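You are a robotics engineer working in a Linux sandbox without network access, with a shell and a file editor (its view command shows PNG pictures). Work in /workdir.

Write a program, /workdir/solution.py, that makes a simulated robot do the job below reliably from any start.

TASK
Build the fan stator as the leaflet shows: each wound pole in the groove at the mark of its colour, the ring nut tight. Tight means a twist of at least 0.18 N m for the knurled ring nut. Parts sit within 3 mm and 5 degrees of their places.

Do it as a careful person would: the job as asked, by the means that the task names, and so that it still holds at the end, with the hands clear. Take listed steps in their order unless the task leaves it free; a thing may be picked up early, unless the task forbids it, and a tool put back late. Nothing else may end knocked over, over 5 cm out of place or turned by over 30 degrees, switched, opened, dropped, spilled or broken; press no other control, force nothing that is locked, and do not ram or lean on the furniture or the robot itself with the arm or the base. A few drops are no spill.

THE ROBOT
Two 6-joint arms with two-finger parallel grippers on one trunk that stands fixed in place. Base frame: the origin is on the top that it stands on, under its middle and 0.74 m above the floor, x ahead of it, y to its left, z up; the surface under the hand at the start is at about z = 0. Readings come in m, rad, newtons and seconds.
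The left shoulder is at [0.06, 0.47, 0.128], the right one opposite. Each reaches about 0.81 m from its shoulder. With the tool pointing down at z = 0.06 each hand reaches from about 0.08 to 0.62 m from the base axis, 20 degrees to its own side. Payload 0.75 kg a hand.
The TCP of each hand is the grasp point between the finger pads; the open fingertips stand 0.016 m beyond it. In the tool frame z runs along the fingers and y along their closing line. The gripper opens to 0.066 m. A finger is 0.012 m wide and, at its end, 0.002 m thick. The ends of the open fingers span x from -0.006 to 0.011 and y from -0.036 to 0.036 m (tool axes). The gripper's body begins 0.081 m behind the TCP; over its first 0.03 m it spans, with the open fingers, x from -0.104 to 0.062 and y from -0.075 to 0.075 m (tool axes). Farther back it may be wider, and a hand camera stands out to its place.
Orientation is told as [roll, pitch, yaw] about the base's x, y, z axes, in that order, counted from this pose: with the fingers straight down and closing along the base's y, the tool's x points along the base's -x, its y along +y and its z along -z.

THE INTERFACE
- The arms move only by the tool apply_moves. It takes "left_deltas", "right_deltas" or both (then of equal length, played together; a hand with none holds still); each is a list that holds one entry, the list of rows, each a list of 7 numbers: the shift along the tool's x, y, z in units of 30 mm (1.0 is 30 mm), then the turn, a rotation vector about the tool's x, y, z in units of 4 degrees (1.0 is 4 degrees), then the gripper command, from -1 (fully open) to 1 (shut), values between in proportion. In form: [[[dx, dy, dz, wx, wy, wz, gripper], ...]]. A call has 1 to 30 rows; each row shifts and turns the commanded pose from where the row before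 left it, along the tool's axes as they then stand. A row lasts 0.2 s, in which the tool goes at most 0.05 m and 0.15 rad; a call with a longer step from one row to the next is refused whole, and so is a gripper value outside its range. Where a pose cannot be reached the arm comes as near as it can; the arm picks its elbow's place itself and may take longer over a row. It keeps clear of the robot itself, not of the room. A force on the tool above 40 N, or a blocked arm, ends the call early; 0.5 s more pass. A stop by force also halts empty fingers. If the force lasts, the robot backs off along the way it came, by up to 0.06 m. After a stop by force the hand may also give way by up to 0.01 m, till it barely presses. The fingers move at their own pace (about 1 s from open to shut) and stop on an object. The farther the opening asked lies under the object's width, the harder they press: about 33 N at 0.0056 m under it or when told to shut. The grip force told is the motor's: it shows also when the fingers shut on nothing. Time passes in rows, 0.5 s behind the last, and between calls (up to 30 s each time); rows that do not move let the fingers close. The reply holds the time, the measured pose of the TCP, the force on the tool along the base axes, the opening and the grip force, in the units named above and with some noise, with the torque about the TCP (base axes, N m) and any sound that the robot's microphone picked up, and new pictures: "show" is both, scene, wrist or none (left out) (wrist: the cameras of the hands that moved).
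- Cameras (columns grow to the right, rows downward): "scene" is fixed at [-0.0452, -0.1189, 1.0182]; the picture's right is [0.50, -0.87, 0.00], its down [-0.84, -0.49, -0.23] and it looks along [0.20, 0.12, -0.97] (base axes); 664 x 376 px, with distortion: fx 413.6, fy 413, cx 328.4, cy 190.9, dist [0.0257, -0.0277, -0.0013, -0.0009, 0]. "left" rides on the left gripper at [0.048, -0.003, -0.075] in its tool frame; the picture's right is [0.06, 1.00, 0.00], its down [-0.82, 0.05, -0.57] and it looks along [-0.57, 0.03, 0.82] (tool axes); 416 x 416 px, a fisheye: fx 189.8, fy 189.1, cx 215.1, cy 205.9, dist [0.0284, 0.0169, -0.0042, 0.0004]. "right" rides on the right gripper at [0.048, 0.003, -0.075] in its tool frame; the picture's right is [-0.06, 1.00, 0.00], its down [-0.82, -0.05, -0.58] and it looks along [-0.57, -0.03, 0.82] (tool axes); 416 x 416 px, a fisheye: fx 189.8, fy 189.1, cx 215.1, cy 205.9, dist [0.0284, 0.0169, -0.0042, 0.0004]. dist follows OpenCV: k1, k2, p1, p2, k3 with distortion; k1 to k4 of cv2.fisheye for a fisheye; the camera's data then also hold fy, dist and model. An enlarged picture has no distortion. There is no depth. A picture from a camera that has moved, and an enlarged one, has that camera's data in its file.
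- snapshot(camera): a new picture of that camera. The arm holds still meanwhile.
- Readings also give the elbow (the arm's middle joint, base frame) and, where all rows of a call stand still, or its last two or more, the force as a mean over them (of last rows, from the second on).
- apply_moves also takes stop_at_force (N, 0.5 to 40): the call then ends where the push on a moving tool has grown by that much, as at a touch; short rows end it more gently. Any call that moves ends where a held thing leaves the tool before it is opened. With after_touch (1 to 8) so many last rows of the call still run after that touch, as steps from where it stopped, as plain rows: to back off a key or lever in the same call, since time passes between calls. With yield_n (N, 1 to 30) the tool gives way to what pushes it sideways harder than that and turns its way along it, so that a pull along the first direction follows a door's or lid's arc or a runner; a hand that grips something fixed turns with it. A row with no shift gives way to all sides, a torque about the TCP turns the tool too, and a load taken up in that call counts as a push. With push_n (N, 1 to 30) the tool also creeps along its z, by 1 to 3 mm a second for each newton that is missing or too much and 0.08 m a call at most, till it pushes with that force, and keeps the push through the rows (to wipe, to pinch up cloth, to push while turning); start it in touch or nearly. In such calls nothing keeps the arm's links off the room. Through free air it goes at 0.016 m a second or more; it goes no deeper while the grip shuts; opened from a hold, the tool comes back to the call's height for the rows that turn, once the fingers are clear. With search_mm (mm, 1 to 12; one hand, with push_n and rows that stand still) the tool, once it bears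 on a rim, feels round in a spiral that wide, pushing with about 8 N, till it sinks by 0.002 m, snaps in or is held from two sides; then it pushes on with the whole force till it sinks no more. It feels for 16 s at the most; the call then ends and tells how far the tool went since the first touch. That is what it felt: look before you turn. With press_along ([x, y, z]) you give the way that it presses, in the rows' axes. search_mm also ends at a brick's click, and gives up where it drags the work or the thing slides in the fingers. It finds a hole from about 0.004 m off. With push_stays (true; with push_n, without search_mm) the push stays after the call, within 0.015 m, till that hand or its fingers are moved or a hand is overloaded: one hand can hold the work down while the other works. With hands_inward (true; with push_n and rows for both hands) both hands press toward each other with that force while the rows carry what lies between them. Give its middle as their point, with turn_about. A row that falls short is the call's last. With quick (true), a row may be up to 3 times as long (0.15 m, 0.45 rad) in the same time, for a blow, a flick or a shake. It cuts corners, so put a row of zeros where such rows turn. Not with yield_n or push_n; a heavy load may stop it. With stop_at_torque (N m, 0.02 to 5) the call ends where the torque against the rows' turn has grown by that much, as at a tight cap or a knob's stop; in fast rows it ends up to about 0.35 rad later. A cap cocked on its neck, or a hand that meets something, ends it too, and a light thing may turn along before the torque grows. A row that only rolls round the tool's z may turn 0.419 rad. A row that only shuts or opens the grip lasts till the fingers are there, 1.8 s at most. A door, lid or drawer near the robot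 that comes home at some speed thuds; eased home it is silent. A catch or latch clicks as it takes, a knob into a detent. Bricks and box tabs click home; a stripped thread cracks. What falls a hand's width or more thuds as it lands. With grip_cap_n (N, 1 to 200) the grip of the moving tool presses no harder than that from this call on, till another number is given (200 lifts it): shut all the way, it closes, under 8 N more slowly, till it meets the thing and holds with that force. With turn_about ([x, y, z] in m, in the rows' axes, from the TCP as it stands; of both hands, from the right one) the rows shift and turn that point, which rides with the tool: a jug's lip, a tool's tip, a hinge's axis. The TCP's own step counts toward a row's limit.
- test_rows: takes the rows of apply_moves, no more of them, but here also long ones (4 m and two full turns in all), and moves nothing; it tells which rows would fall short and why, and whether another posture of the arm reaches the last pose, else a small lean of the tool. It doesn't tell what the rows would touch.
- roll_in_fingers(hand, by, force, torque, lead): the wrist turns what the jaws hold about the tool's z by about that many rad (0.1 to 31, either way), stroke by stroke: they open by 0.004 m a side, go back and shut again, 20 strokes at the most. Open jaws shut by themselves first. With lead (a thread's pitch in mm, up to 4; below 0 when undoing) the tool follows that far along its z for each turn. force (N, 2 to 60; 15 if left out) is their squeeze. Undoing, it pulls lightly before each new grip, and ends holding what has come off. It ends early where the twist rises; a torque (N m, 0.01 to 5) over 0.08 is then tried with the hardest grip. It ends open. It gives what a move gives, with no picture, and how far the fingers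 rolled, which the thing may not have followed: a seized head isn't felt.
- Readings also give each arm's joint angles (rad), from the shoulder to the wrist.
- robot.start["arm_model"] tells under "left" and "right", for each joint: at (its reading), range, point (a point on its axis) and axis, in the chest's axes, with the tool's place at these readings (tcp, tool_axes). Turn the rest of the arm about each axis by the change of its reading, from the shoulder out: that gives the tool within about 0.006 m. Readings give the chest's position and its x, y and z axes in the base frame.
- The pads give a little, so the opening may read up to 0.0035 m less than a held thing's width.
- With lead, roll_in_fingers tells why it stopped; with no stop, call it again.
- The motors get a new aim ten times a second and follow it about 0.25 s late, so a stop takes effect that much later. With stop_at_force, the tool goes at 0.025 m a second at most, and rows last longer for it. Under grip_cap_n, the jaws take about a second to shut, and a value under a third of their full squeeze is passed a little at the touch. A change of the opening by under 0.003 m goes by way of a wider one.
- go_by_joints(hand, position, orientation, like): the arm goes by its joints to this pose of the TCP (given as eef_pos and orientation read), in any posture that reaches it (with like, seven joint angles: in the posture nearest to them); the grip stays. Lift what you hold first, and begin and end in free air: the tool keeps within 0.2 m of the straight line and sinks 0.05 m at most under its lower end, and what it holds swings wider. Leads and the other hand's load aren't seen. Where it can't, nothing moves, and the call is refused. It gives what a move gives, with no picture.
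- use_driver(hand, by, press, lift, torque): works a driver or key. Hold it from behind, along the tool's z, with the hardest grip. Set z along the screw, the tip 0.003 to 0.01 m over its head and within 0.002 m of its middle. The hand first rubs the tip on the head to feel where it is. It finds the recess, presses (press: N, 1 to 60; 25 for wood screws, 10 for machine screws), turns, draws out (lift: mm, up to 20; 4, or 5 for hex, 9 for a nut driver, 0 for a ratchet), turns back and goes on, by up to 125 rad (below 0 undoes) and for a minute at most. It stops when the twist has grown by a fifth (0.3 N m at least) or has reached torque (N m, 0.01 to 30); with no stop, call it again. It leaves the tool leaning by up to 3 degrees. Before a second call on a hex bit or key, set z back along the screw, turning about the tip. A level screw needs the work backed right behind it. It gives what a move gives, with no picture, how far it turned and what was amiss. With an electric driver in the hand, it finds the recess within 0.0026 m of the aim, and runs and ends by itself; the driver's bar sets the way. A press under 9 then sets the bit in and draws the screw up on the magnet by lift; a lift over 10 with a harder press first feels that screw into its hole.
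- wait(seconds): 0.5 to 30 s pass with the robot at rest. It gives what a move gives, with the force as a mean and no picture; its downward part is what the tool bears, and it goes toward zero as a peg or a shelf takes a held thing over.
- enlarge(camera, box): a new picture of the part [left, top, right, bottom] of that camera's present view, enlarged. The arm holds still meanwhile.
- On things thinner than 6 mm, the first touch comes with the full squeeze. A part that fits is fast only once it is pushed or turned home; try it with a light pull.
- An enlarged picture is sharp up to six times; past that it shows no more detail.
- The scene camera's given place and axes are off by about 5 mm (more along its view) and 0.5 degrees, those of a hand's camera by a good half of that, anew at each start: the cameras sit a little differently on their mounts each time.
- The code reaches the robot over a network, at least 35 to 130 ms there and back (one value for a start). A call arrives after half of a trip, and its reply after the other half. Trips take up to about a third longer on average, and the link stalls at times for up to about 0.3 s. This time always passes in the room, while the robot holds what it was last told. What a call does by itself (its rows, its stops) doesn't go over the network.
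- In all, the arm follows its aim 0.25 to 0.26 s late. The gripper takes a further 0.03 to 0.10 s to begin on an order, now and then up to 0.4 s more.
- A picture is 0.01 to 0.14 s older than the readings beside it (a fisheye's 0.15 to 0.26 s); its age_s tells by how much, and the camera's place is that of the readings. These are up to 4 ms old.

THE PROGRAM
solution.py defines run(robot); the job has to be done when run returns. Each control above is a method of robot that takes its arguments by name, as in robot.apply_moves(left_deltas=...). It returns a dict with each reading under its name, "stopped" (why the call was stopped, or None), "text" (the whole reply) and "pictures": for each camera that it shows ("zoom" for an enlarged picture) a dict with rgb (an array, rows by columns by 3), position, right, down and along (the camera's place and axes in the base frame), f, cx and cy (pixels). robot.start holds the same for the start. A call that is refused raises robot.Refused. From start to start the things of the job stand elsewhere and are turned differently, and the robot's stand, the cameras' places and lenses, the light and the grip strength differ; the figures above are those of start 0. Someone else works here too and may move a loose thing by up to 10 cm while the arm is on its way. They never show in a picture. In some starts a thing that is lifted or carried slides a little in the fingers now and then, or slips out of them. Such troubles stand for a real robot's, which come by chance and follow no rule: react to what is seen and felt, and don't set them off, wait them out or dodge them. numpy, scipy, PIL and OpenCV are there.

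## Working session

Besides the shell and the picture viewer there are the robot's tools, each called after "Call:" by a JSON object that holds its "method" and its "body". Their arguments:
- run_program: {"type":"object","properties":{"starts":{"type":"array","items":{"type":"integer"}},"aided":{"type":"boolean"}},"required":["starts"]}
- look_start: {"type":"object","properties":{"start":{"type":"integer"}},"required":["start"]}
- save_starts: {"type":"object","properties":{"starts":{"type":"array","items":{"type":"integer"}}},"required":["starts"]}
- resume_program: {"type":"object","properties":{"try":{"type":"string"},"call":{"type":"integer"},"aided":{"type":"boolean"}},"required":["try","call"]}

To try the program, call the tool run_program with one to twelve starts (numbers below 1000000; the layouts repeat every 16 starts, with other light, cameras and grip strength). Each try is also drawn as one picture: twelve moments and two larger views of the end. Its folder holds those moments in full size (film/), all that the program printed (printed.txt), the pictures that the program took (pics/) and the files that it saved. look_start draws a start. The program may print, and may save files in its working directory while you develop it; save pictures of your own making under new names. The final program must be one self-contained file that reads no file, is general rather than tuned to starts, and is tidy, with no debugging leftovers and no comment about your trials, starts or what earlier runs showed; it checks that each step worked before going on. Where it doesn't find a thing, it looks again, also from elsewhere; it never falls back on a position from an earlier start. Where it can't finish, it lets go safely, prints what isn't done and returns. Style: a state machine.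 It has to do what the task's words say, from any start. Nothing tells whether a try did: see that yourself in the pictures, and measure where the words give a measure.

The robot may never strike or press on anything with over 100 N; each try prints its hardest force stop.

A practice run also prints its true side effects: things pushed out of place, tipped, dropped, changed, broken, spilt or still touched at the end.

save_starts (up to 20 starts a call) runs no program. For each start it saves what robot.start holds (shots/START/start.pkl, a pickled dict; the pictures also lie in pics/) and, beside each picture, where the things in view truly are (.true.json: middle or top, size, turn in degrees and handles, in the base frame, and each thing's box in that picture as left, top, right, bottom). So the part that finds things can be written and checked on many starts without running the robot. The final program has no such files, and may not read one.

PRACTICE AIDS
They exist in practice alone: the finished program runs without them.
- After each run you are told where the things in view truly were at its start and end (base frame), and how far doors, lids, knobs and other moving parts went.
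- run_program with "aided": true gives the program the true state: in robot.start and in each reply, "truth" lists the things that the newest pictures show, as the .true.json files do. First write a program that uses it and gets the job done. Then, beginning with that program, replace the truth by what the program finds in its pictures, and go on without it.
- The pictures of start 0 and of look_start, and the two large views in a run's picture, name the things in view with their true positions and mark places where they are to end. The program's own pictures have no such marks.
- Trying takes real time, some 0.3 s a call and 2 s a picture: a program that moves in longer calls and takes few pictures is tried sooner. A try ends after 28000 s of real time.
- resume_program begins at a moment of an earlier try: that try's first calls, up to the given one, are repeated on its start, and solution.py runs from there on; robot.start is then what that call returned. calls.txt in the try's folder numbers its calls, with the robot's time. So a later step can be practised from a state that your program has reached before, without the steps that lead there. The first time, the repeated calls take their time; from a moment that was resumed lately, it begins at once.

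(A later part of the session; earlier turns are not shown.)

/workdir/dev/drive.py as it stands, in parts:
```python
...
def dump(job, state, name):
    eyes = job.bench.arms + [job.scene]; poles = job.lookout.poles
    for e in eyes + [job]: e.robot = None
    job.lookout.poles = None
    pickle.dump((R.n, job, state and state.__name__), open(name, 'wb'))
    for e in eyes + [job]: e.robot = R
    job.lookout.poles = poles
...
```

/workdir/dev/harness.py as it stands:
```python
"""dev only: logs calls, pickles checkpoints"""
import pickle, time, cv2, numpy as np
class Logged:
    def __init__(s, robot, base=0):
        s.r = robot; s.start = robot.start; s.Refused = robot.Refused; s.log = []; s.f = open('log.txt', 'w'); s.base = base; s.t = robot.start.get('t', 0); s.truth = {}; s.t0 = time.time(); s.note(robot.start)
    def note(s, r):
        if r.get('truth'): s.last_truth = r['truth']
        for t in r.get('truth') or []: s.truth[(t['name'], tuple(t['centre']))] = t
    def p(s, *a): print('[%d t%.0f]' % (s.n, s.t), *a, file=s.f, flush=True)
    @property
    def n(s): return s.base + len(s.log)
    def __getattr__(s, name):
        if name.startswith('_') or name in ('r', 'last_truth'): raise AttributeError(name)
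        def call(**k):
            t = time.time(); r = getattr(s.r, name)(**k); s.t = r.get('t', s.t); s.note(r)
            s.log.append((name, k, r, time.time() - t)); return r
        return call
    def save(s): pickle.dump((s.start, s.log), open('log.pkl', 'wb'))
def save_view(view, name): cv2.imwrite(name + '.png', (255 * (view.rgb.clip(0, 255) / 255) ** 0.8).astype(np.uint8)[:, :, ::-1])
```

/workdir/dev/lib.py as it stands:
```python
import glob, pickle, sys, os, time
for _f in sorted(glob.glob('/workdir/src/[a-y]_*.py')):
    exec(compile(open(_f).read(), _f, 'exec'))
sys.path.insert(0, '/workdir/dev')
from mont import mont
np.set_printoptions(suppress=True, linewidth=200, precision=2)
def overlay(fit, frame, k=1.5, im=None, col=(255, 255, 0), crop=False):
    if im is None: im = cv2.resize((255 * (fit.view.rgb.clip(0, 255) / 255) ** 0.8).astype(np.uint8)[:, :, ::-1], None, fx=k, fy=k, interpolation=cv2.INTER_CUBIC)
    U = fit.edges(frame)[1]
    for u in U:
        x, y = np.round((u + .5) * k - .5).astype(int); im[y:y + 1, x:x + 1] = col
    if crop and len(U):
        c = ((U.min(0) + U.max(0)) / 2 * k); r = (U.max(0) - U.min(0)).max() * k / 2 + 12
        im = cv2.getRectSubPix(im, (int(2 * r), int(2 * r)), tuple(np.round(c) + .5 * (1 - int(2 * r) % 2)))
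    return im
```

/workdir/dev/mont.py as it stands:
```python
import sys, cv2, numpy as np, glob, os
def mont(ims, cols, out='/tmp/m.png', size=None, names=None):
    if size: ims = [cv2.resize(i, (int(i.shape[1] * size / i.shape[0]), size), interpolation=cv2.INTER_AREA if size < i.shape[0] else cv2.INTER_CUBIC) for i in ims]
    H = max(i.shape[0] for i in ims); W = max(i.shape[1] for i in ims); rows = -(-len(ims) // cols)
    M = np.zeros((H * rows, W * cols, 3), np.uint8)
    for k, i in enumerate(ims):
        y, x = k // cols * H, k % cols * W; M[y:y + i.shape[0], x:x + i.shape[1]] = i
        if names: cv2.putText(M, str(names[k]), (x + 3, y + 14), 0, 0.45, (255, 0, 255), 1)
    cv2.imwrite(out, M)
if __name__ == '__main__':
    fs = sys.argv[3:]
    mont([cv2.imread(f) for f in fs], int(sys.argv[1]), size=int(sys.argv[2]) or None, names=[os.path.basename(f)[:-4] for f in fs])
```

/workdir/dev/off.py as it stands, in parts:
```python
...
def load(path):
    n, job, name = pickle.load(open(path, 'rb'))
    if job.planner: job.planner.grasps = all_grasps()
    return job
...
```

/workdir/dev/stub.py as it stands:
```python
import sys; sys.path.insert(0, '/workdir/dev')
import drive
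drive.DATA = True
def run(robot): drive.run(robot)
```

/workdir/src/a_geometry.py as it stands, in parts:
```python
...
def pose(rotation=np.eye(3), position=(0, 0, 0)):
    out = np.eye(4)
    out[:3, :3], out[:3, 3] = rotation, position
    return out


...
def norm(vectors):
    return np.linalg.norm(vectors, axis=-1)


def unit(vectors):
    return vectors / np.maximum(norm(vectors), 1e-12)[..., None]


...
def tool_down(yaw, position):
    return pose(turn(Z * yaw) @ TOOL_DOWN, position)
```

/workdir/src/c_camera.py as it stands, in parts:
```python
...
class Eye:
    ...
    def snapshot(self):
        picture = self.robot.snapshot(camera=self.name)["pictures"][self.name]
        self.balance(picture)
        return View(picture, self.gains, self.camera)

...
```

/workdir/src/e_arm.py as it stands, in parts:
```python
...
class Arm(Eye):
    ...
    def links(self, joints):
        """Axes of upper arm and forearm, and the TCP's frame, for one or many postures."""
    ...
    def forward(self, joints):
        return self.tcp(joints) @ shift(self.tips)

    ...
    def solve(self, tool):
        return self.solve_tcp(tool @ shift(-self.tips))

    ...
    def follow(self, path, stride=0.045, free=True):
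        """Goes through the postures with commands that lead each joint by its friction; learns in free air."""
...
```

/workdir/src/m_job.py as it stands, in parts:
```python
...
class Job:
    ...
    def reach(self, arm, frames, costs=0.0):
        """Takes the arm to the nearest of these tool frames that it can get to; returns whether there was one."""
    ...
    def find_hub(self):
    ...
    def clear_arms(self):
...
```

```bash
cd /workdir/dev && cat t_round.py; grep -n "PRINT\|STATE" ../runs/027_start1/log.txt | tail -32 | cut -c1-250 | awk '{printf "%s | ", $0}'; echo; grep -n -B3 -A3 "^\[635 " ../runs/027_start1/log.txt | cut -c1-420; sed -n 634,638p ../runs/027_start1/calls.txt | cut -c1-200
```

```text
from lib import *
from plot import plot
ims=[]; P={True:[],False:[]}
for r in sorted(glob.glob('/workdir/runs/016*')):
    for t,v in pickle.load(open(r+'/V.pkl','rb')):
        v.tint=np.dstack([v.chroma,0.2*v.light[...,0]]); ring='conn' in t['name']; S=RING if ring else NUT; t0=time.time()
        f,s=find_round(v,S,np.array(t['centre'])); print(r[-7:],t['name'][:4],t['tilt'],'%.2f'%s,np.round((apply(f,S.centre)-t['centre'])*1e3,1),np.round(np.degrees(f[:2,2]),1),'%.2f'%(time.time()-t0))
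        ims.append(overlay(Fit(v,S),inverse(v.frame)@f,.8,crop=True))
        rs=np.arange(4,30 if ring else 17,.05); G=np.array([[heading(a)*q*MM+Z*(.01 if ring else .013) for q in rs] for a in np.arange(0,6.28,.05)])
        P[ring].append((rs,sample(v.rgb,v.project(apply(f,G)))[...,0].mean(0)))
mont(ims,8,size=210); a=cv2.imread('/tmp/m.png'); cv2.imwrite('/tmp/m.png',np.vstack([a,np.hstack([plot(P[k],'',a.shape[1]//2,300,line=True) for k in (True,False)])]))
482:[525 t763] STATE carry real 726 | 485:[528 t770] STATE align real 731 | 489:[531 t773] STATE lower real 735 | 494:[537 t780] STATE align real 741 | 498:[540 t782] STATE lower real 743 | 503:[545 t786] STATE start_nut real 749 | 506:[549 t794] STATE screw real 755 | 513:[556 t808] STATE screw real 766 | 520:[564 t822] STATE screw real 779 | 527:[572 t835] STATE screw real 791 | 534:[580 t849] STATE screw real 802 | 541:[589 t864] STATE screw real 813 | 548:[597 t878] STATE screw real 824 | 552:[601 t882] PRINT The ring nut has not caught the thread. | 554:[605 t887] STATE choose real 832 | 556:[605 t887] STATE approach real 832 | 558:[609 t898] STATE grasp real 839 | 563:[615 t907] PRINT An arm was held up: stopped in row 6 (left hand): the held thing left the tool; the commanded pose is now the measured one | 564:[615 t907] STATE recover real 844 | 565:[615 t907] STATE put_aside real 844 | 566:[615 t907] STATE lose real 844 | 567:[615 t907] PRINT The ring nut has slipped out of the fingers. | 568:[623 t915] STATE choose real 849 | 569:[623 t915] STATE survey real 849 | 572:[636 t939] PRINT An arm was held up: stopped in row 7 (right hand): the arm was blocked (upper arm on something outside); the commanded pose is now the measured one | 573:[636 t939] STATE recover real 862 | 574:[636 t939] STATE choose real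 862 | 575:[636 t939] STATE survey real 862 | 602:[673 t1002] STATE choose real 899 | 603:[673 t1002] STATE survey real 899 | 630:[711 t1071] STATE choose real 939 | 633:[713 t1077] PRINT Not done, because a ring nut could not be found. Still to fit: ring nut - the nut is not tight. | 
568-[623 t915] STATE choose real 849
569-[623 t915] STATE survey real 849
570-[626 t920]   examine no view yellow pole [522 -510 27]
571:[635 t938]   play right {} ['the right upper arm leant on something, up to 30 N', 'stops so far: 1', 'stopped in row 7 (right hand): the arm was blocked (upper arm on something outside); the commanded pose is now the measured one'] tool [212.0 -331.7 194.5] op 0.066 T -0.03
572-[636 t939] PRINT An arm was held up: stopped in row 7 (right hand): the arm was blocked (upper arm on something outside); the commanded pose is now the measured one
573-[636 t939] STATE recover real 862
574-[636 t939] STATE choose real 862
634 936.0 s snapshot
635 938.3 s apply_moves
636 939.2 s go_by_joints
637 941.0 s apply_moves
638 941.1 s snapshot
```

```bash
cd /workdir/runs/027_start1 && ls | grep -v "^z\|^ld\|^ex\|^ck"; ls film; ls pics | tail -130 | head -30 | tr '\n' ' '; python - <<'EOF'
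import pickle, numpy as np
np.set_printoptions(precision=2, suppress=True)
M = pickle.load(open('motion.pkl','rb'))
for m in M[-32:-14]: print(m[1], m[2])
R=np.array([m[2] for m in M if m[1]=='right']); print(R[np.argsort(R[:,1])[:8]])
EOF
```

```text
calls.txt
end.pkl
film
film.png
log.txt
motion.pkl
pics
printed.txt
solution.py
00_0s.png
01_48s.png
02_92s.png
03_116s.png
04_176s.png
05_253s.png
06_353s.png
07_490s.png
08_679s.png
09_797s.png
10_933s.png
11_1077s.png
579_zoom.json 579_zoom.png 583_zoom.json 583_zoom.png 584_zoom.json 584_zoom.png 587_zoom.json 587_zoom.png 588_zoom.json 588_zoom.png 592_zoom.json 592_zoom.png 593_zoom.json 593_zoom.png 600_zoom.json 600_zoom.png 601_zoom.json 601_zoom.png 608_zoom.json 608_zoom.png 609_zoom.json 609_zoom.png 616_zoom.json 616_zoom.png 617_zoom.json 617_zoom.png 625_zoom.json 625_zoom.png 626_zoom.json 626_zoom.png right [ 0.18 -0.25  1.92  0.    1.48 -2.18]
left [ 0.15 -0.16  1.84  0.08  1.11  2.92]
left [ 1.78 -0.18  1.95  0.3   1.77  1.44]
left [ 0.17 -0.25  1.9  -0.    1.48  1.73]
right [ 1.92 -0.38  2.02 -0.05  1.42 -2.61]
right [ 1.32 -0.18  1.98 -0.45  0.88 -2.31]
right [ 0.19 -0.25  1.92 -0.01  1.47 -2.16]
left [ 0.83 -0.06  1.73  0.28  1.26  2.17]
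left [ 0.17 -0.25  1.91  0.    1.47  2.52]
right [ 0.45 -0.14  1.86  0.17  1.37 -1.33]
right [ 0.19 -0.24  1.91 -0.    1.48 -1.39]
left [ 0.37 -0.29  1.96  0.3   1.3   2.06]
left [ 0.88 -0.16  1.94  0.44  1.59  1.88]
left [ 0.17 -0.24  1.89  0.    1.49  1.74]
right [ 1.43 -0.21  1.88 -0.05  1.55 -0.66]
right [ 1.32 -0.25  2.06 -0.41  1.77 -0.77]
right [ 0.19 -0.23  1.9  -0.    1.48 -0.6 ]
left [ 0.14 -0.36  2.03  0.05  1.82  0.14]
[[ 0.92 -0.56  2.5   0.    1.19 -0.4 ]
 [ 0.91 -0.55  2.47  0.01  1.23 -0.38]
 [ 0.93 -0.48  2.58 -0.02  1.05 -0.36]
 [ 0.91 -0.41  2.63  0.01  0.92 -0.4 ]
 [ 0.91 -0.4   2.63  0.    0.92 -0.4 ]
 [ 1.92 -0.38  2.02 -0.05  1.42 -2.61]
 [ 1.27 -0.32  2.08 -0.44  1.61 -1.84]
 [ 0.63 -0.27  2.04 -0.43  1.08 -1.32]]
```

```bash
cd /workdir/runs/027_start1 && python - <<'EOF'
import pickle, numpy as np, sys
sys.path.insert(0,'/workdir/dev')
from off import *
M = pickle.load(open('motion.pkl','rb'))
job = load('end.pkl'); arm = job.arms[1]; print(job.bench.middle)
for m in M:
    if m[1]=='right' and (m[2][1] < -.3 or m[2][0]>1.3): print(m[2], arm.forward(m[2])[:3,3]*1e3, (arm.shoulder + arm.links(m[2])[0] @ UPPER_ARM)*1e3)
for m in M[-44:-31]: print(m[1], m[2], job.arms[m[1]=='right'].forward(m[2])[:3,3]*1e3)
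EOF
python ../../dev/mont.py 2 700 film/10_933s.png film/11_1077s.png
```

```text
[0.22 0.04 0.  ]
[ 1.58  0.86  0.55 -0.6   1.9  -1.36] [172.28  51.58 149.9 ] [  57.63 -203.42  277.97]
[ 1.62  0.29  1.62 -0.74  1.01 -2.24] [161.12  27.28 137.35] [  53.4  -328.06  398.79]
[ 1.51  0.56  1.04 -0.34  1.42  2.6 ] [160.16  63.14 140.16] [  71.77 -260.94  350.91]
[ 1.42  0.3   1.61 -0.11  1.19  1.18] [144.7  -40.22  83.68] [  81.56 -325.85  396.83]
[ 1.43  0.37  1.68 -0.14  1.07  1.23] [143.57 -40.58  36.8 ] [  82.4  -308.57  386.75]
[ 1.43  0.41  1.7  -0.15  1.    1.25] [146.14 -40.48  11.93] [  84.57 -297.99  379.65]
[ 1.43  0.33  1.61 -0.13  1.18  1.22] [146.38 -41.48  67.04] [  82.36 -316.72  391.67]
[ 1.57  0.08  2.08 -0.62  1.19 -0.47] [ 176.12 -164.64   76.88] [  59.57 -387.46  422.42]
[ 1.57  0.17  2.12 -0.66  1.11 -0.38] [ 178.94 -166.04   37.99] [  59.9  -360.15  413.37]
[ 1.53  0.22  2.15 -0.7   1.04 -0.35] [ 191.8  -170.24   17.77] [  64.32 -347.65  408.21]
[ 1.53  0.08  2.08 -0.63  1.2  -0.49] [ 192.14 -170.19   77.72] [  63.2  -385.79  421.93]
[ 0.91 -0.55  2.47  0.01  1.23 -0.38] [ 164.45 -334.55   96.43] [  -5.2  -554.1   414.63]
[ 0.93 -0.48  2.58 -0.02  1.05 -0.36] [ 163.76 -337.03   55.08] [   8.35 -539.53  421.22]
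[ 0.91 -0.4   2.63  0.    0.92 -0.4 ] [ 165.04 -335.81   29.37] [  21.03 -519.95  427.11]
[ 0.91 -0.41  2.63  0.01  0.92 -0.4 ] [ 164.9  -335.58   29.46] [  19.9  -521.13  426.76]
[ 0.92 -0.56  2.5   0.    1.19 -0.4 ] [ 164.11 -334.93   89.59] [  -5.53 -555.3   414.2 ]
[ 1.47 -0.06  2.05 -0.01  1.15 -2.5 ] [  96.23 -153.73   94.43] [  64.1  -429.12  430.98]
[ 1.46  0.01  2.11 -0.    1.03 -2.51] [  97.93 -151.86   57.01] [  66.85 -408.5   427.44]
[ 1.46  0.05  2.15 -0.    0.94 -2.51] [  97.58 -152.4    32.39] [  68.33 -394.96  424.3 ]
[ 1.46  0.06  2.15 -0.    0.94 -2.51] [  97.31 -151.51   31.11] [  68.4  -393.44  423.91]
[ 1.46 -0.04  2.04  0.    1.15 -2.52] [  96.68 -150.89   90.73] [  65.04 -424.11  430.25]
[ 1.71 -0.26  1.94 -0.33  1.39 -1.74] [  87.87 -167.63  198.84] [  62.79 -489.92  433.07]
[ 1.73 -0.25  1.94 -0.35  1.4  -1.7 ] [  85.88 -166.43  195.35] [  62.5  -485.75  433.32]
[ 1.27 -0.32  2.08 -0.44  1.61 -1.84] [ 212.39 -296.53  185.73] [  48.16 -507.2   431.23]
[ 1.92 -0.38  2.02 -0.05  1.42 -2.61] [ -18.54 -218.49  192.21] [  78.91 -522.42  428.6 ]
[ 1.32 -0.18  1.98 -0.45  0.88 -2.31] [228.06 -99.69 191.01] [  61.23 -464.6   433.69]
[ 1.43 -0.21  1.88 -0.05  1.55 -0.66] [ 112.76 -198.55  189.93] [  59.39 -473.39  433.72]
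[ 1.32 -0.25  2.06 -0.41  1.77 -0.77] [ 189.46 -311.87  185.41] [  55.97 -485.34  433.33]
[ 1.91 -0.15  1.85  0.06  1.79  0.17] [ -30.11 -251.68  193.28] [  55.31 -456.87  433.43]
right [ 0.19 -0.26  1.92 -0.01  1.48 -2.17] [ 338.22 -420.13  191.49]
left [ 0.34 -0.2   1.87  0.34  1.42  1.69] [327.58 296.29 201.43]
left [ 1.12 -0.32  1.99  0.31  1.63  1.11] [ 97.38 235.36 201.45]
left [ 0.17 -0.23  1.89  0.    1.49  0.95] [339.71 418.86 191.71]
right [ 1.73 -0.25  1.94 -0.35  1.4  -1.7 ] [  85.88 -166.43  195.35]
right [ 1.27 -0.32  2.08 -0.44  1.61 -1.84] [ 212.39 -296.53  185.73]
right [ 0.19 -0.25  1.91 -0.    1.47 -2.17] [ 341.32 -419.4   188.94]
left [ 0.26 -0.37  2.04 -0.03  1.82 -0.09] [224.86 432.97 199.51]
left [ 1.12 -0.09  1.85  0.49  1.26  1.  ] [126.46 105.25 189.19]
left [ 1.13 -0.09  1.84  0.49  1.25  1.  ] [125.98 102.39 189.74]
left [ 0.17 -0.23  1.9   0.    1.48  0.95] [339.21 418.83 189.33]
right [ 0.48 -0.07  1.75 -0.18  1.15 -2.61] [ 435.35 -313.    198.17]
right [ 0.18 -0.25  1.92  0.    1.48 -2.18] [ 339.51 -421.5   190.05]
```

View /tmp/m.png

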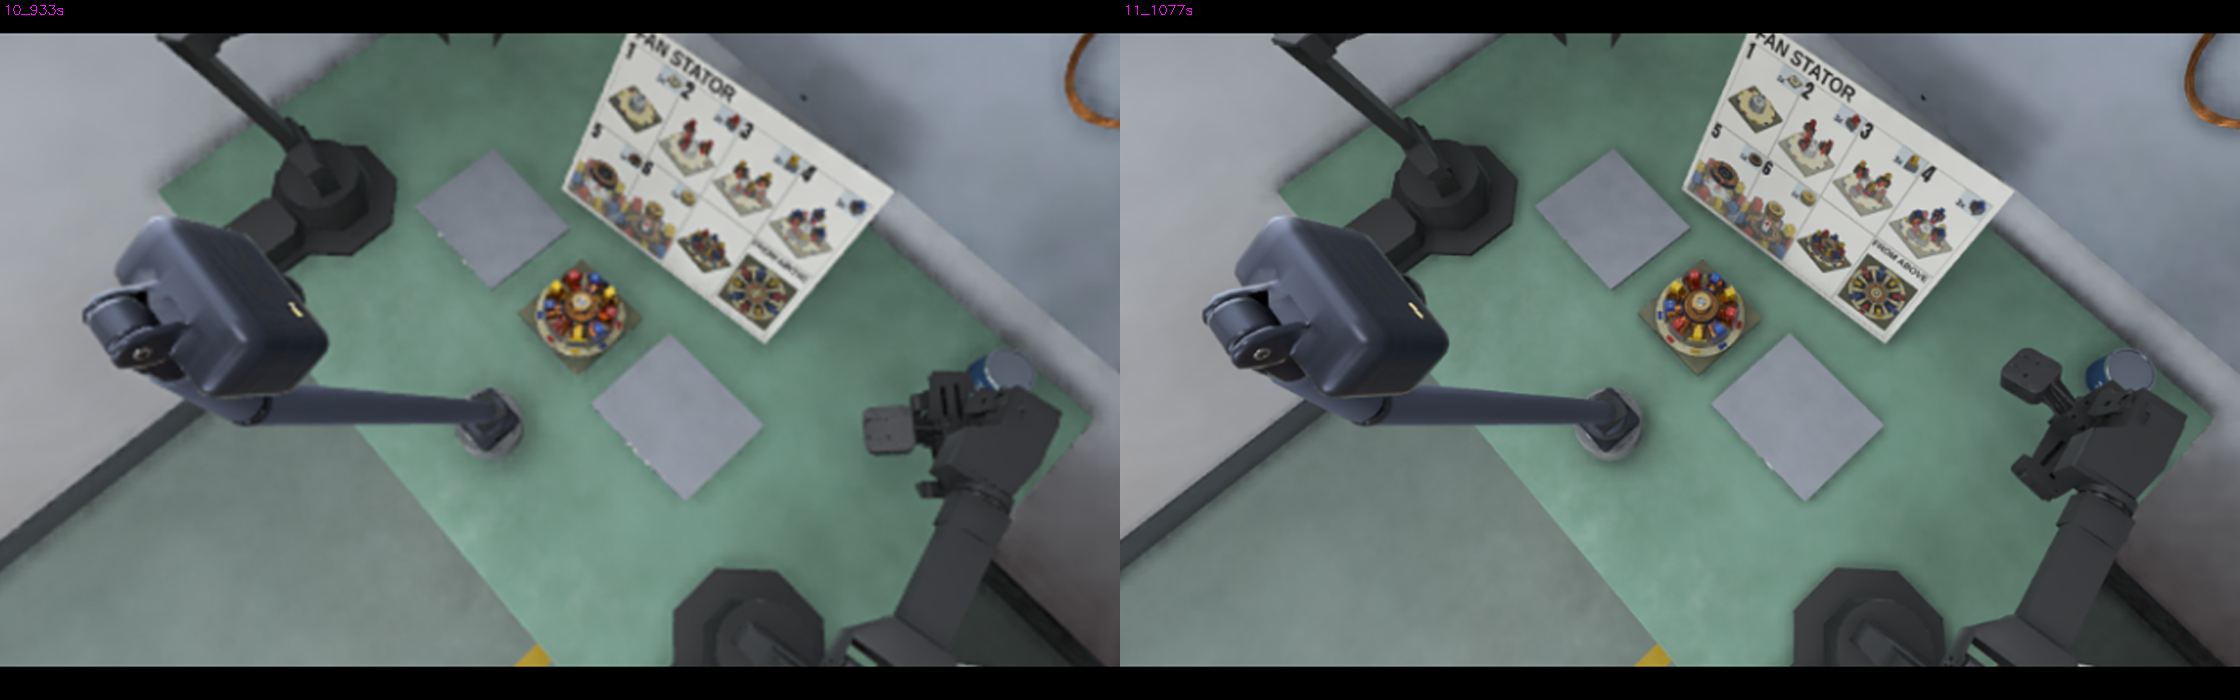

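```bash
cd /workdir/runs/027_start1 && python - <<'EOF'
import glob, json, numpy as np
out=[]
for f in sorted(glob.glob('pics/*_right.json')+glob.glob('pics/*_left.json')):
    d=json.load(open(f)); a=np.array(d['along']); p=np.array(d['position']); t=np.array([0.05,-.62,.42])-p; t/=np.linalg.norm(t)
    out.append((round(float(np.degrees(np.arccos(a@t)))),f,p.round(2),a.round(2)))
for o in sorted(out,key=lambda o:o[0])[:6]: print(o)
EOF
ls pics | grep -v zoom | grep png | tail -40 | tr '\n' ' '
```

```text
(38, 'pics/235_left.json', array([0.15, 0.23, 0.09]), array([-0.44, -0.88, -0.2 ]))
(56, 'pics/413_left.json', array([0.32, 0.3 , 0.18]), array([-0.08, -0.75, -0.66]))
(59, 'pics/744_left.json', array([0.19, 0.18, 0.26]), array([-0.3 , -0.63, -0.72]))
(70, 'pics/324_left.json', array([0.18, 0.4 , 0.19]), array([ 0.07, -0.55, -0.83]))
(72, 'pics/361_left.json', array([0.09, 0.16, 0.18]), array([ 0.06, -0.57, -0.82]))
(72, 'pics/369_left.json', array([0.09, 0.16, 0.18]), array([ 0.06, -0.57, -0.82]))
510_right.png 538_right.png 567_right.png 656_right.png 660_left.png 670_left.png 672_left.png 674_left.png 677_right.png 680_left.png 682_left.png 686_right.png 690_right.png 693_left.png 695_left.png 698_right.png 700_right.png 703_left.png 705_left.png 707_left.png 710_right.png 715_left.png 718_left.png 721_right.png 723_right.png 726_left.png 729_right.png 732_left.png 734_left.png 737_right.png 739_right.png 742_left.png 744_left.png 747_left.png 750_right.png 755_left.png 757_left.png 760_right.png 762_right.png 765_left.png 
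```

```bash
cd /workdir/runs/027_start1 && python ../../dev/mont.py 2 800 pics/235_left.png pics/660_left.png; ls ../../shots/1/pics
```

```text
000_left.json
000_left.png
000_left.true.json
000_right.json
000_right.png
000_right.true.json
000_scene.json
000_scene.png
000_scene.true.json
```

View /tmp/m.png

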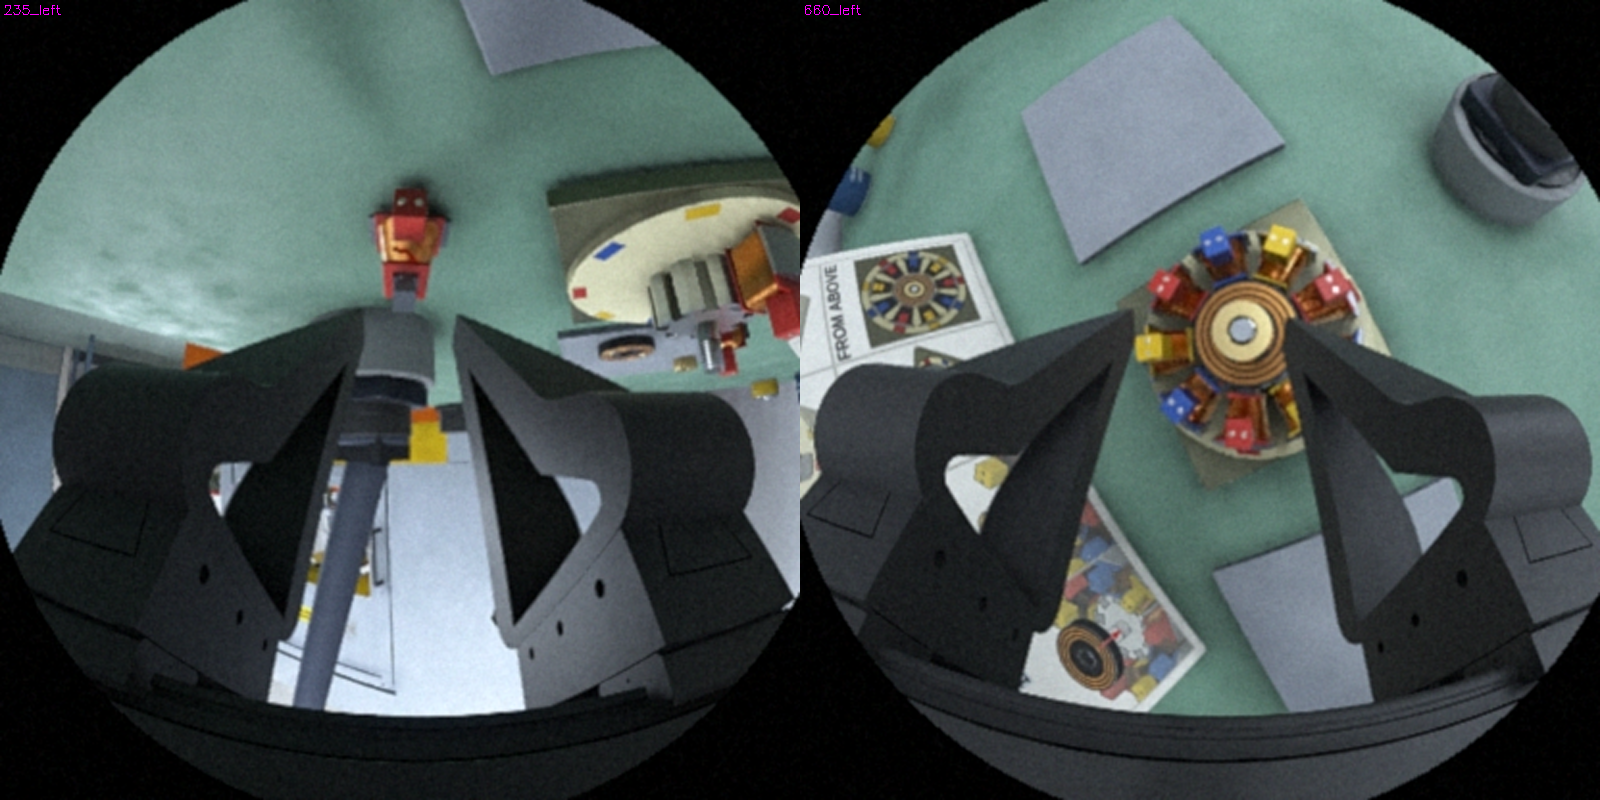

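```bash
cd /workdir && cat > solution.py <<'EOF'
import sys; sys.path.insert(0, '/workdir/dev')
import drive
from lib import *
from harness import *
def run(robot):
    job = Job(robot); job.find_hub(); job.clear_arms(); L, Rr = job.arms
    job.reach(Rr, [tool_down(0, (0.45, -0.42, 0.19))])
    for i, p in enumerate([(0.22, 0.0, 0.42), (0.3, -0.05, 0.5), (0.15, -0.05, 0.35)]):
        z = unit(np.array([0.05, -.65, .55]) - p); x = unit(Z - z * z[2]); f = pose(np.c_[x, np.cross(z, x), z], p)
        q = L.solve(f); print(q)
        try: L.follow([q])
        except Halted as e: print(e)
        v = L.snapshot(); save_view(v, 'w%d' % i); pickle.dump(v, open('w%d.pkl' % i, 'wb'))
EOF
```

```text
(no output)
```

Call:
{"method": "run_program", "body": {"starts": [1]}}

```text
start 1: the program ran to its end; ended at 19 s after 13 calls; force stops 0; side effects: none; picture: runs/028_start1/film.png
truly, at the start (base frame, m): red wound pole middle [0.338, 0.292, 0.025], turned -178.0 degrees; yellow wound pole middle [0.186, 0.365, 0.031], turned -89.0 degrees; blue wound pole middle [0.091, -0.156, 0.023], turned 48.0 degrees; red wound pole middle [0.142, 0.129, 0.019], turned -19.0 degrees; yellow wound pole middle [0.164, -0.342, 0.023], turned 75.0 degrees; blue wound pole middle [0.361, 0.4, 0.023], turned 140.0 degrees; red wound pole middle [0.138, -0.043, 0.012], turned 15.0 degrees; yellow wound pole middle [0.316, 0.222, 0.031], turned 80.0 degrees; blue wound pole middle [0.222, 0.262, 0.031], turned 109.0 degrees; connection ring middle [0.278, -0.14, 0.013], turned -7.0 degrees; knurled ring nut middle [0.276, -0.207, 0.015], turned -166.0 degrees; stator leaflet middle [0.474, 0.031, 0.133], turned -83.0 degrees; stator hub stand middle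 [0.22, 0.04, 0.034], turned -90.0 degrees; ring board middle [0.22, -0.175, 0.004], turned -90.0 degrees; pole board middle [0.233, 0.266, 0.004], turned -91.0 degrees; grease tin middle [0.61, -0.46, 0.03], turned -78.0 degrees
truly, at the end (base frame, m): red wound pole middle [0.338, 0.292, 0.025], turned -178.0 degrees; yellow wound pole middle [0.186, 0.365, 0.031], turned -89.0 degrees; blue wound pole middle [0.091, -0.156, 0.023], turned 48.0 degrees; red wound pole middle [0.142, 0.129, 0.019], turned -19.0 degrees; yellow wound pole middle [0.164, -0.342, 0.023], turned 75.0 degrees; blue wound pole middle [0.361, 0.4, 0.023], turned 140.0 degrees; red wound pole middle [0.138, -0.043, 0.012], turned 15.0 degrees; yellow wound pole middle [0.316, 0.222, 0.031], turned 80.0 degrees; blue wound pole middle [0.222, 0.262, 0.031], turned 109.0 degrees; connection ring middle [0.278, -0.14, 0.013], turned -7.0 degrees; knurled ring nut middle [0.276, -0.207, 0.015], turned -166.0 degrees; grease tin middle [0.61, -0.46, 0.03], turned -78.0 degrees; flux tin middle [0.54, -0.54, 0.018], turned -78.0 degrees; stator hub stand middle [0.22, 0.04, 0.034], turned -90.0 degrees; ring board middle [0.22, -0.175, 0.004], turned -90.0 degrees; stator leaflet middle [0.474, 0.031, 0.133], turned -83.0 degrees
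[ 0.89 -0.05  1.8   1.93  1.    1.22]
[0.78 0.4  0.83 1.51 1.18 1.91]
[1.2  0.06 2.01 2.51 0.97 0.57]
```

```bash
cd /workdir && cp dev/stub.py solution.py && cd runs/028_start1 && python ../../dev/mont.py 3 700 w0.png w1.png w2.png
```

```text
(no output)
```

View /tmp/m.png

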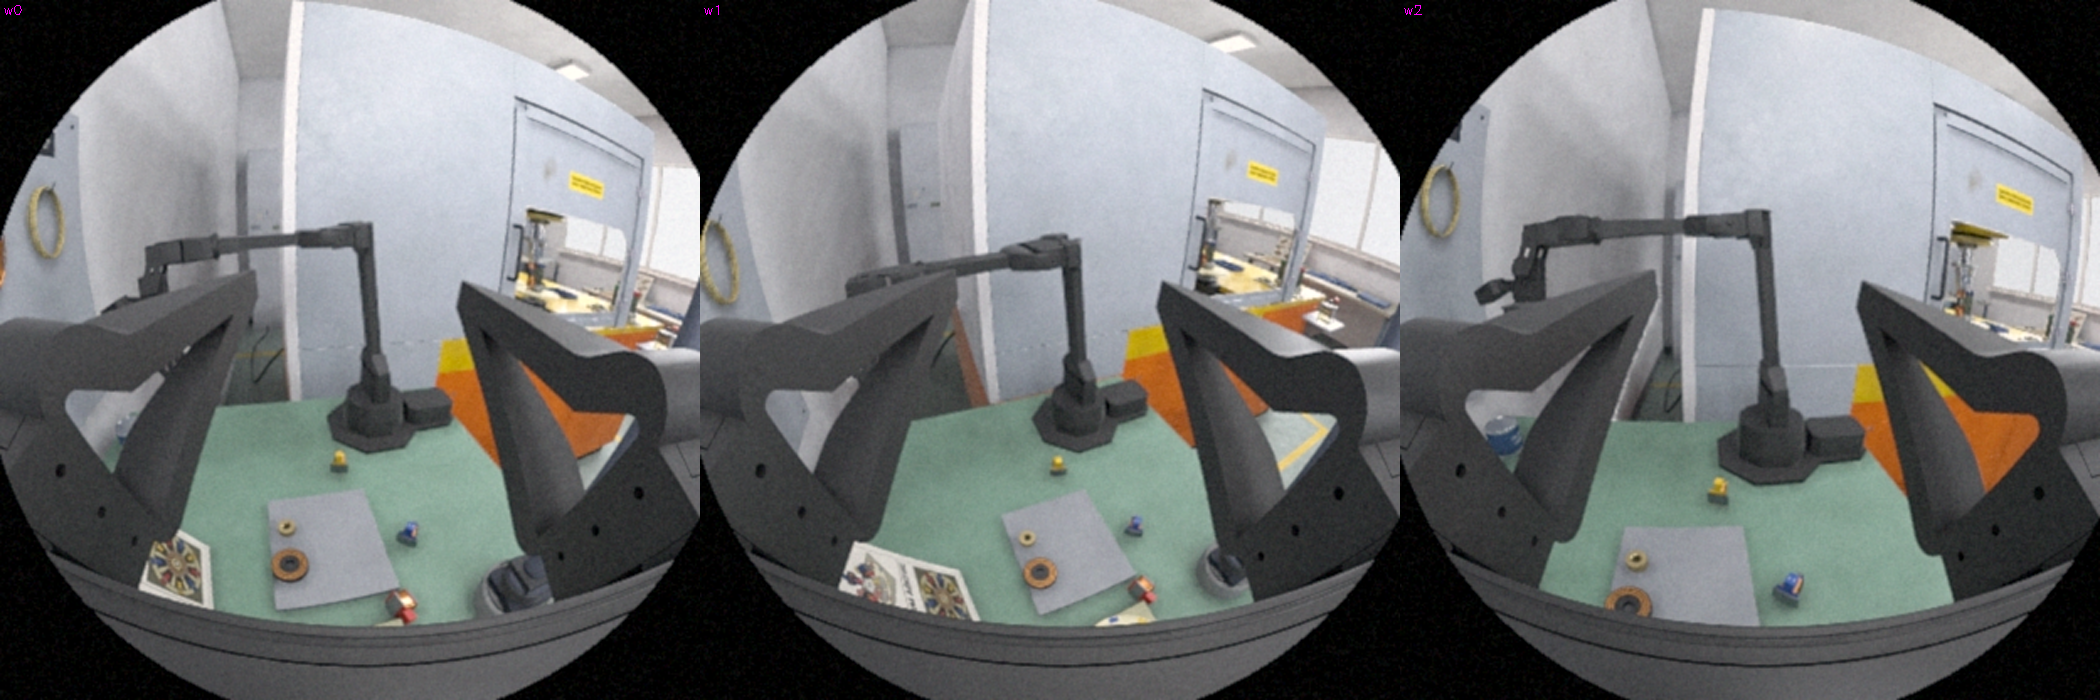

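```bash
cd /workdir/runs/028_start1 && python - <<'EOF'
import sys; sys.path.insert(0,'/workdir/dev')
from lib import *
V=[pickle.load(open('w%d.pkl'%i,'rb')) for i in range(3)]
def tri(P):
    A=np.zeros((3,3)); b=np.zeros(3); R=[]
    for v,p in zip(V,P):
        r=v.ray((np.array(p)+.5)*416/700-.5); M=np.eye(3)-np.outer(r,r); A+=M; b+=M@v.frame[:3,3]; R.append((M,v.frame[:3,3]))
    x=np.linalg.solve(A,b); return x*1e3,[round(norm(M@(x-o))*1e3) for M,o in R]
print('post',tri([(298,348),(291,340),(297,365)]))
print('yellow',tri([(441,341),(428,330),(457,365)]))
print('door',tri([(515,97),(503,89),(534,103)]))
print('sign',tri([(586,185),(563,175),(614,200)]))
# post as a vertical line: intersect horizontal bearings
for name,P in (('post right',[(297,250),(989,250),(1699,250)]),('post left',[(283,250),(973,250),(1685,250)])):
    A=np.zeros((2,2)); b=np.zeros(2)
    for i,(v,p) in enumerate(zip(V,P)):
        r=unit(v.ray((np.array(p)-(700*i,0)+.5)*416/700-.5)[:2]); M=np.eye(2)-np.outer(r,r); A+=M; b+=M@v.frame[:2,3]
    print(name,np.linalg.solve(A,b)*1e3)
for i,p in enumerate([(250,404),(250,413),(250,422)]):
    r=V[i].ray((np.array(p)+.5)*416/700-.5); o=V[i].frame[:3,3]; print('bench edge',(o-r*o[2]/r[2])*1e3)
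EOF
grep -h "leant\|blocked" ../0*/log.txt ../0*/printed.txt 2>/dev/null | cut -c1-160 | head
```

```text
post (array([ 181.34, -868.98,   16.61]), [7, 6, 3])
yellow (array([-270.33, -742.49,   55.75]), [2, 9, 7])
door (array([-450.66, -732.34,  874.21]), [4, 12, 13])
sign (array([-835.11, -730.98,  656.2 ]), [9, 15, 14])
post right [ 181.08 -811.54]
post left [ 219.7  -849.21]
bench edge [ 327.87 -574.47    0.  ]
bench edge [ 350.94 -580.35    0.  ]
bench edge [ 286.59 -564.55    0.  ]
l t32.7 pos [173.  275.4  96.5] err [ 6.  -1.6 -3.5] rot [1.72 0.12 0.69] F [-1.3, 2.3, -1.3] op 0.066 0.0 stopped in row 8 (left hand): the arm was blocked (up
[8 t11] [ 0.04 -0.44  2.19] [ 0.04 -0.47  2.21] [  0. -28.  17.]  ['the left upper arm leant on something, up to 16 N']
[9 t13] [ 0.04 -0.62  2.37] [ 0.03 -0.6   2.37] [-6. 17. -5.]  ['the left upper arm leant on something, up to 16 N']
[16 t20] [ 0.   -0.41  2.16] [-0.01 -0.43  2.18] [ -7. -16.  17.]  ['the left upper arm leant on something, up to 12 N']
[17 t22] [ 0.   -0.62  2.37] [ 0.   -0.6   2.37] [ 1. 17.  0.]  ['the left upper arm leant on something, up to 15 N']
[25 t31] [-0.04 -0.38  2.13] [-0.04 -0.39  2.14] [ -5. -10.  11.]  ['the left upper arm leant on something, up to 11 N']
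[26 t32] [-0.04 -0.62  2.37] [-0.04 -0.6   2.37] [ 1. 23. -1.]  ['the left upper arm leant on something, up to 12 N']
[35 t42] [-0.08 -0.35  2.1 ] [-0.06 -0.37  2.13] [ 18. -24.  27.]  ['the left upper arm leant on something, up to 21 N']
[36 t44] [-0.08 -0.62  2.37] [-0.06 -0.38  2.13] [0. 0. 0.] stopped in row 3 (left hand): the arm wa ['the left upper arm leant on something, up to 37 N']
[635 t938]   play right {} ['the right upper arm leant on something, up to 30 N', 'stops so far: 1', 'stopped in row 7 (right hand): the arm was blocked (upper 
```

```bash
cd /workdir/dev && cat layouts.py; python - <<'EOF'
import json, numpy as np, glob, pickle
for s in (13,14):
    T={}
    for f in glob.glob('/workdir/shots/%d/pics/*.true.json'%s):
        d=json.load(open(f)); d=d if isinstance(d,list) else d.get('things',d)
        for t in d: T[(t['name'],tuple(t.get('centre',t.get('middle'))))]=t
    print(s)
    for (n,c),t in T.items(): print('  ',n,c,t.get('yaw'),t.get('tilt'),'R %.3f L %.3f'%(np.hypot(c[0]-.06,c[1]+.47),np.hypot(c[0]-.06,c[1]-.47)))
    st=pickle.load(open('/workdir/shots/%d/start.pkl'%s,'rb')); print(st['left_joint angles'],st['left_eef_pos'],st['left_elbow'])
print(st['arm_model']['left']['range'])
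EOF
python mont.py 2 900 ../shots/13/pics/000_scene.png ../shots/14/pics/000_scene.png
```

```text
import json,glob,pickle
import numpy as np
def layout(i):
    T={}
    for f in glob.glob(f'/workdir/shots/{i}/pics/*.true.json')+glob.glob(f'/workdir/shots/{i}/*.true.json'):
        d=json.load(open(f))
        d=d if isinstance(d,list) else d.get('things',d)
        for t in d: T[(t['name'],tuple(t['centre']))]=t
    return list(T.values())
if __name__=='__main__':
    import matplotlib; matplotlib.use('Agg')
13
   red wound pole (0.345, 0.172, 0.031) -105.0 0 R 0.702 L 0.412
   yellow wound pole (0.195, 0.26, 0.031) -30.0 0 R 0.742 L 0.250
   blue wound pole (0.271, -0.336, 0.031) -6.0 0 R 0.250 L 0.833
   red wound pole (0.176, 0.079, 0.012) -65.0 90 R 0.561 L 0.408
   yellow wound pole (0.1, -0.325, 0.023) -131.0 0 R 0.150 L 0.796
   blue wound pole (0.3, 0.315, 0.023) 124.0 0 R 0.821 L 0.286
   red wound pole (0.201, -0.231, 0.031) 54.0 0 R 0.277 L 0.715
   yellow wound pole (0.344, 0.102, 0.031) -84.0 0 R 0.639 L 0.465
   blue wound pole (0.121, 0.141, 0.023) -129.0 0 R 0.614 L 0.335
   connection ring (0.327, -0.243, 0.013) -19.0 0 R 0.350 L 0.761
   knurled ring nut (0.355, -0.396, 0.012) 92.0 27 R 0.304 L 0.915
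   pole board (0.288, 0.179, 0.004) -83.0 0 R 0.688 L 0.370
   ring board (0.28, -0.298, 0.004) -84.0 0 R 0.279 L 0.799
   varnish tin (0.64, 0.47, 0.06) -78.0 0 R 1.105 L 0.580
   grease tin (0.66, -0.56, 0.03) -78.0 0 R 0.607 L 1.192
   flux tin (0.59, -0.64, 0.018) -78.0 0 R 0.557 L 1.230
[0.005, -0.937, 0.0, 2.642, -0.009, 1.059, 0.0] [0.2244, 0.4704, 0.1279] [-0.146, 0.471, 0.3541]
14
   red wound pole (0.242, 0.151, 0.031) -75.0 0 R 0.647 L 0.367
   yellow wound pole (0.081, 0.319, 0.023) -37.0 0 R 0.789 L 0.152
   blue wound pole (0.086, -0.277, 0.019) 87.0 90 R 0.195 L 0.747
   red wound pole (0.158, 0.107, 0.031) -140.0 0 R 0.585 L 0.376
   yellow wound pole (0.196, -0.3, 0.031) 98.0 0 R 0.218 L 0.782
   blue wound pole (0.373, 0.318, 0.023) -12.0 0 R 0.848 L 0.348
   red wound pole (0.064, -0.167, 0.023) 31.0 0 R 0.303 L 0.637
   yellow wound pole (0.262, 0.067, 0.031) 75.0 0 R 0.574 L 0.451
   blue wound pole (0.03, 0.182, 0.023) -118.0 0 R 0.653 L 0.290
   connection ring (0.245, -0.229, 0.013) -74.0 0 R 0.304 L 0.723
   knurled ring nut (0.257, -0.303, 0.015) 82.0 0 R 0.258 L 0.798
   varnish tin (0.59, 0.47, 0.06) -78.0 0 R 1.079 L 0.530
   ring board (0.22, -0.275, 0.004) -90.0 0 R 0.252 L 0.762
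   pole board (0.239, 0.155, 0.004) -99.0 0 R 0.650 L 0.362
[0.003, -0.73, 0.0, 2.335, -0.002, 1.049, 0.002] [0.2978, 0.4697, 0.2045] [-0.0949, 0.4699, 0.391]
[[-3.05433, 3.05433], [-1.81514, 1.22173], [0.0, 0.0], [0.03491, 3.10669], [-3.05433, 3.05433], [-1.8326, 2.19911], [-3.05433, 3.05433]]
```

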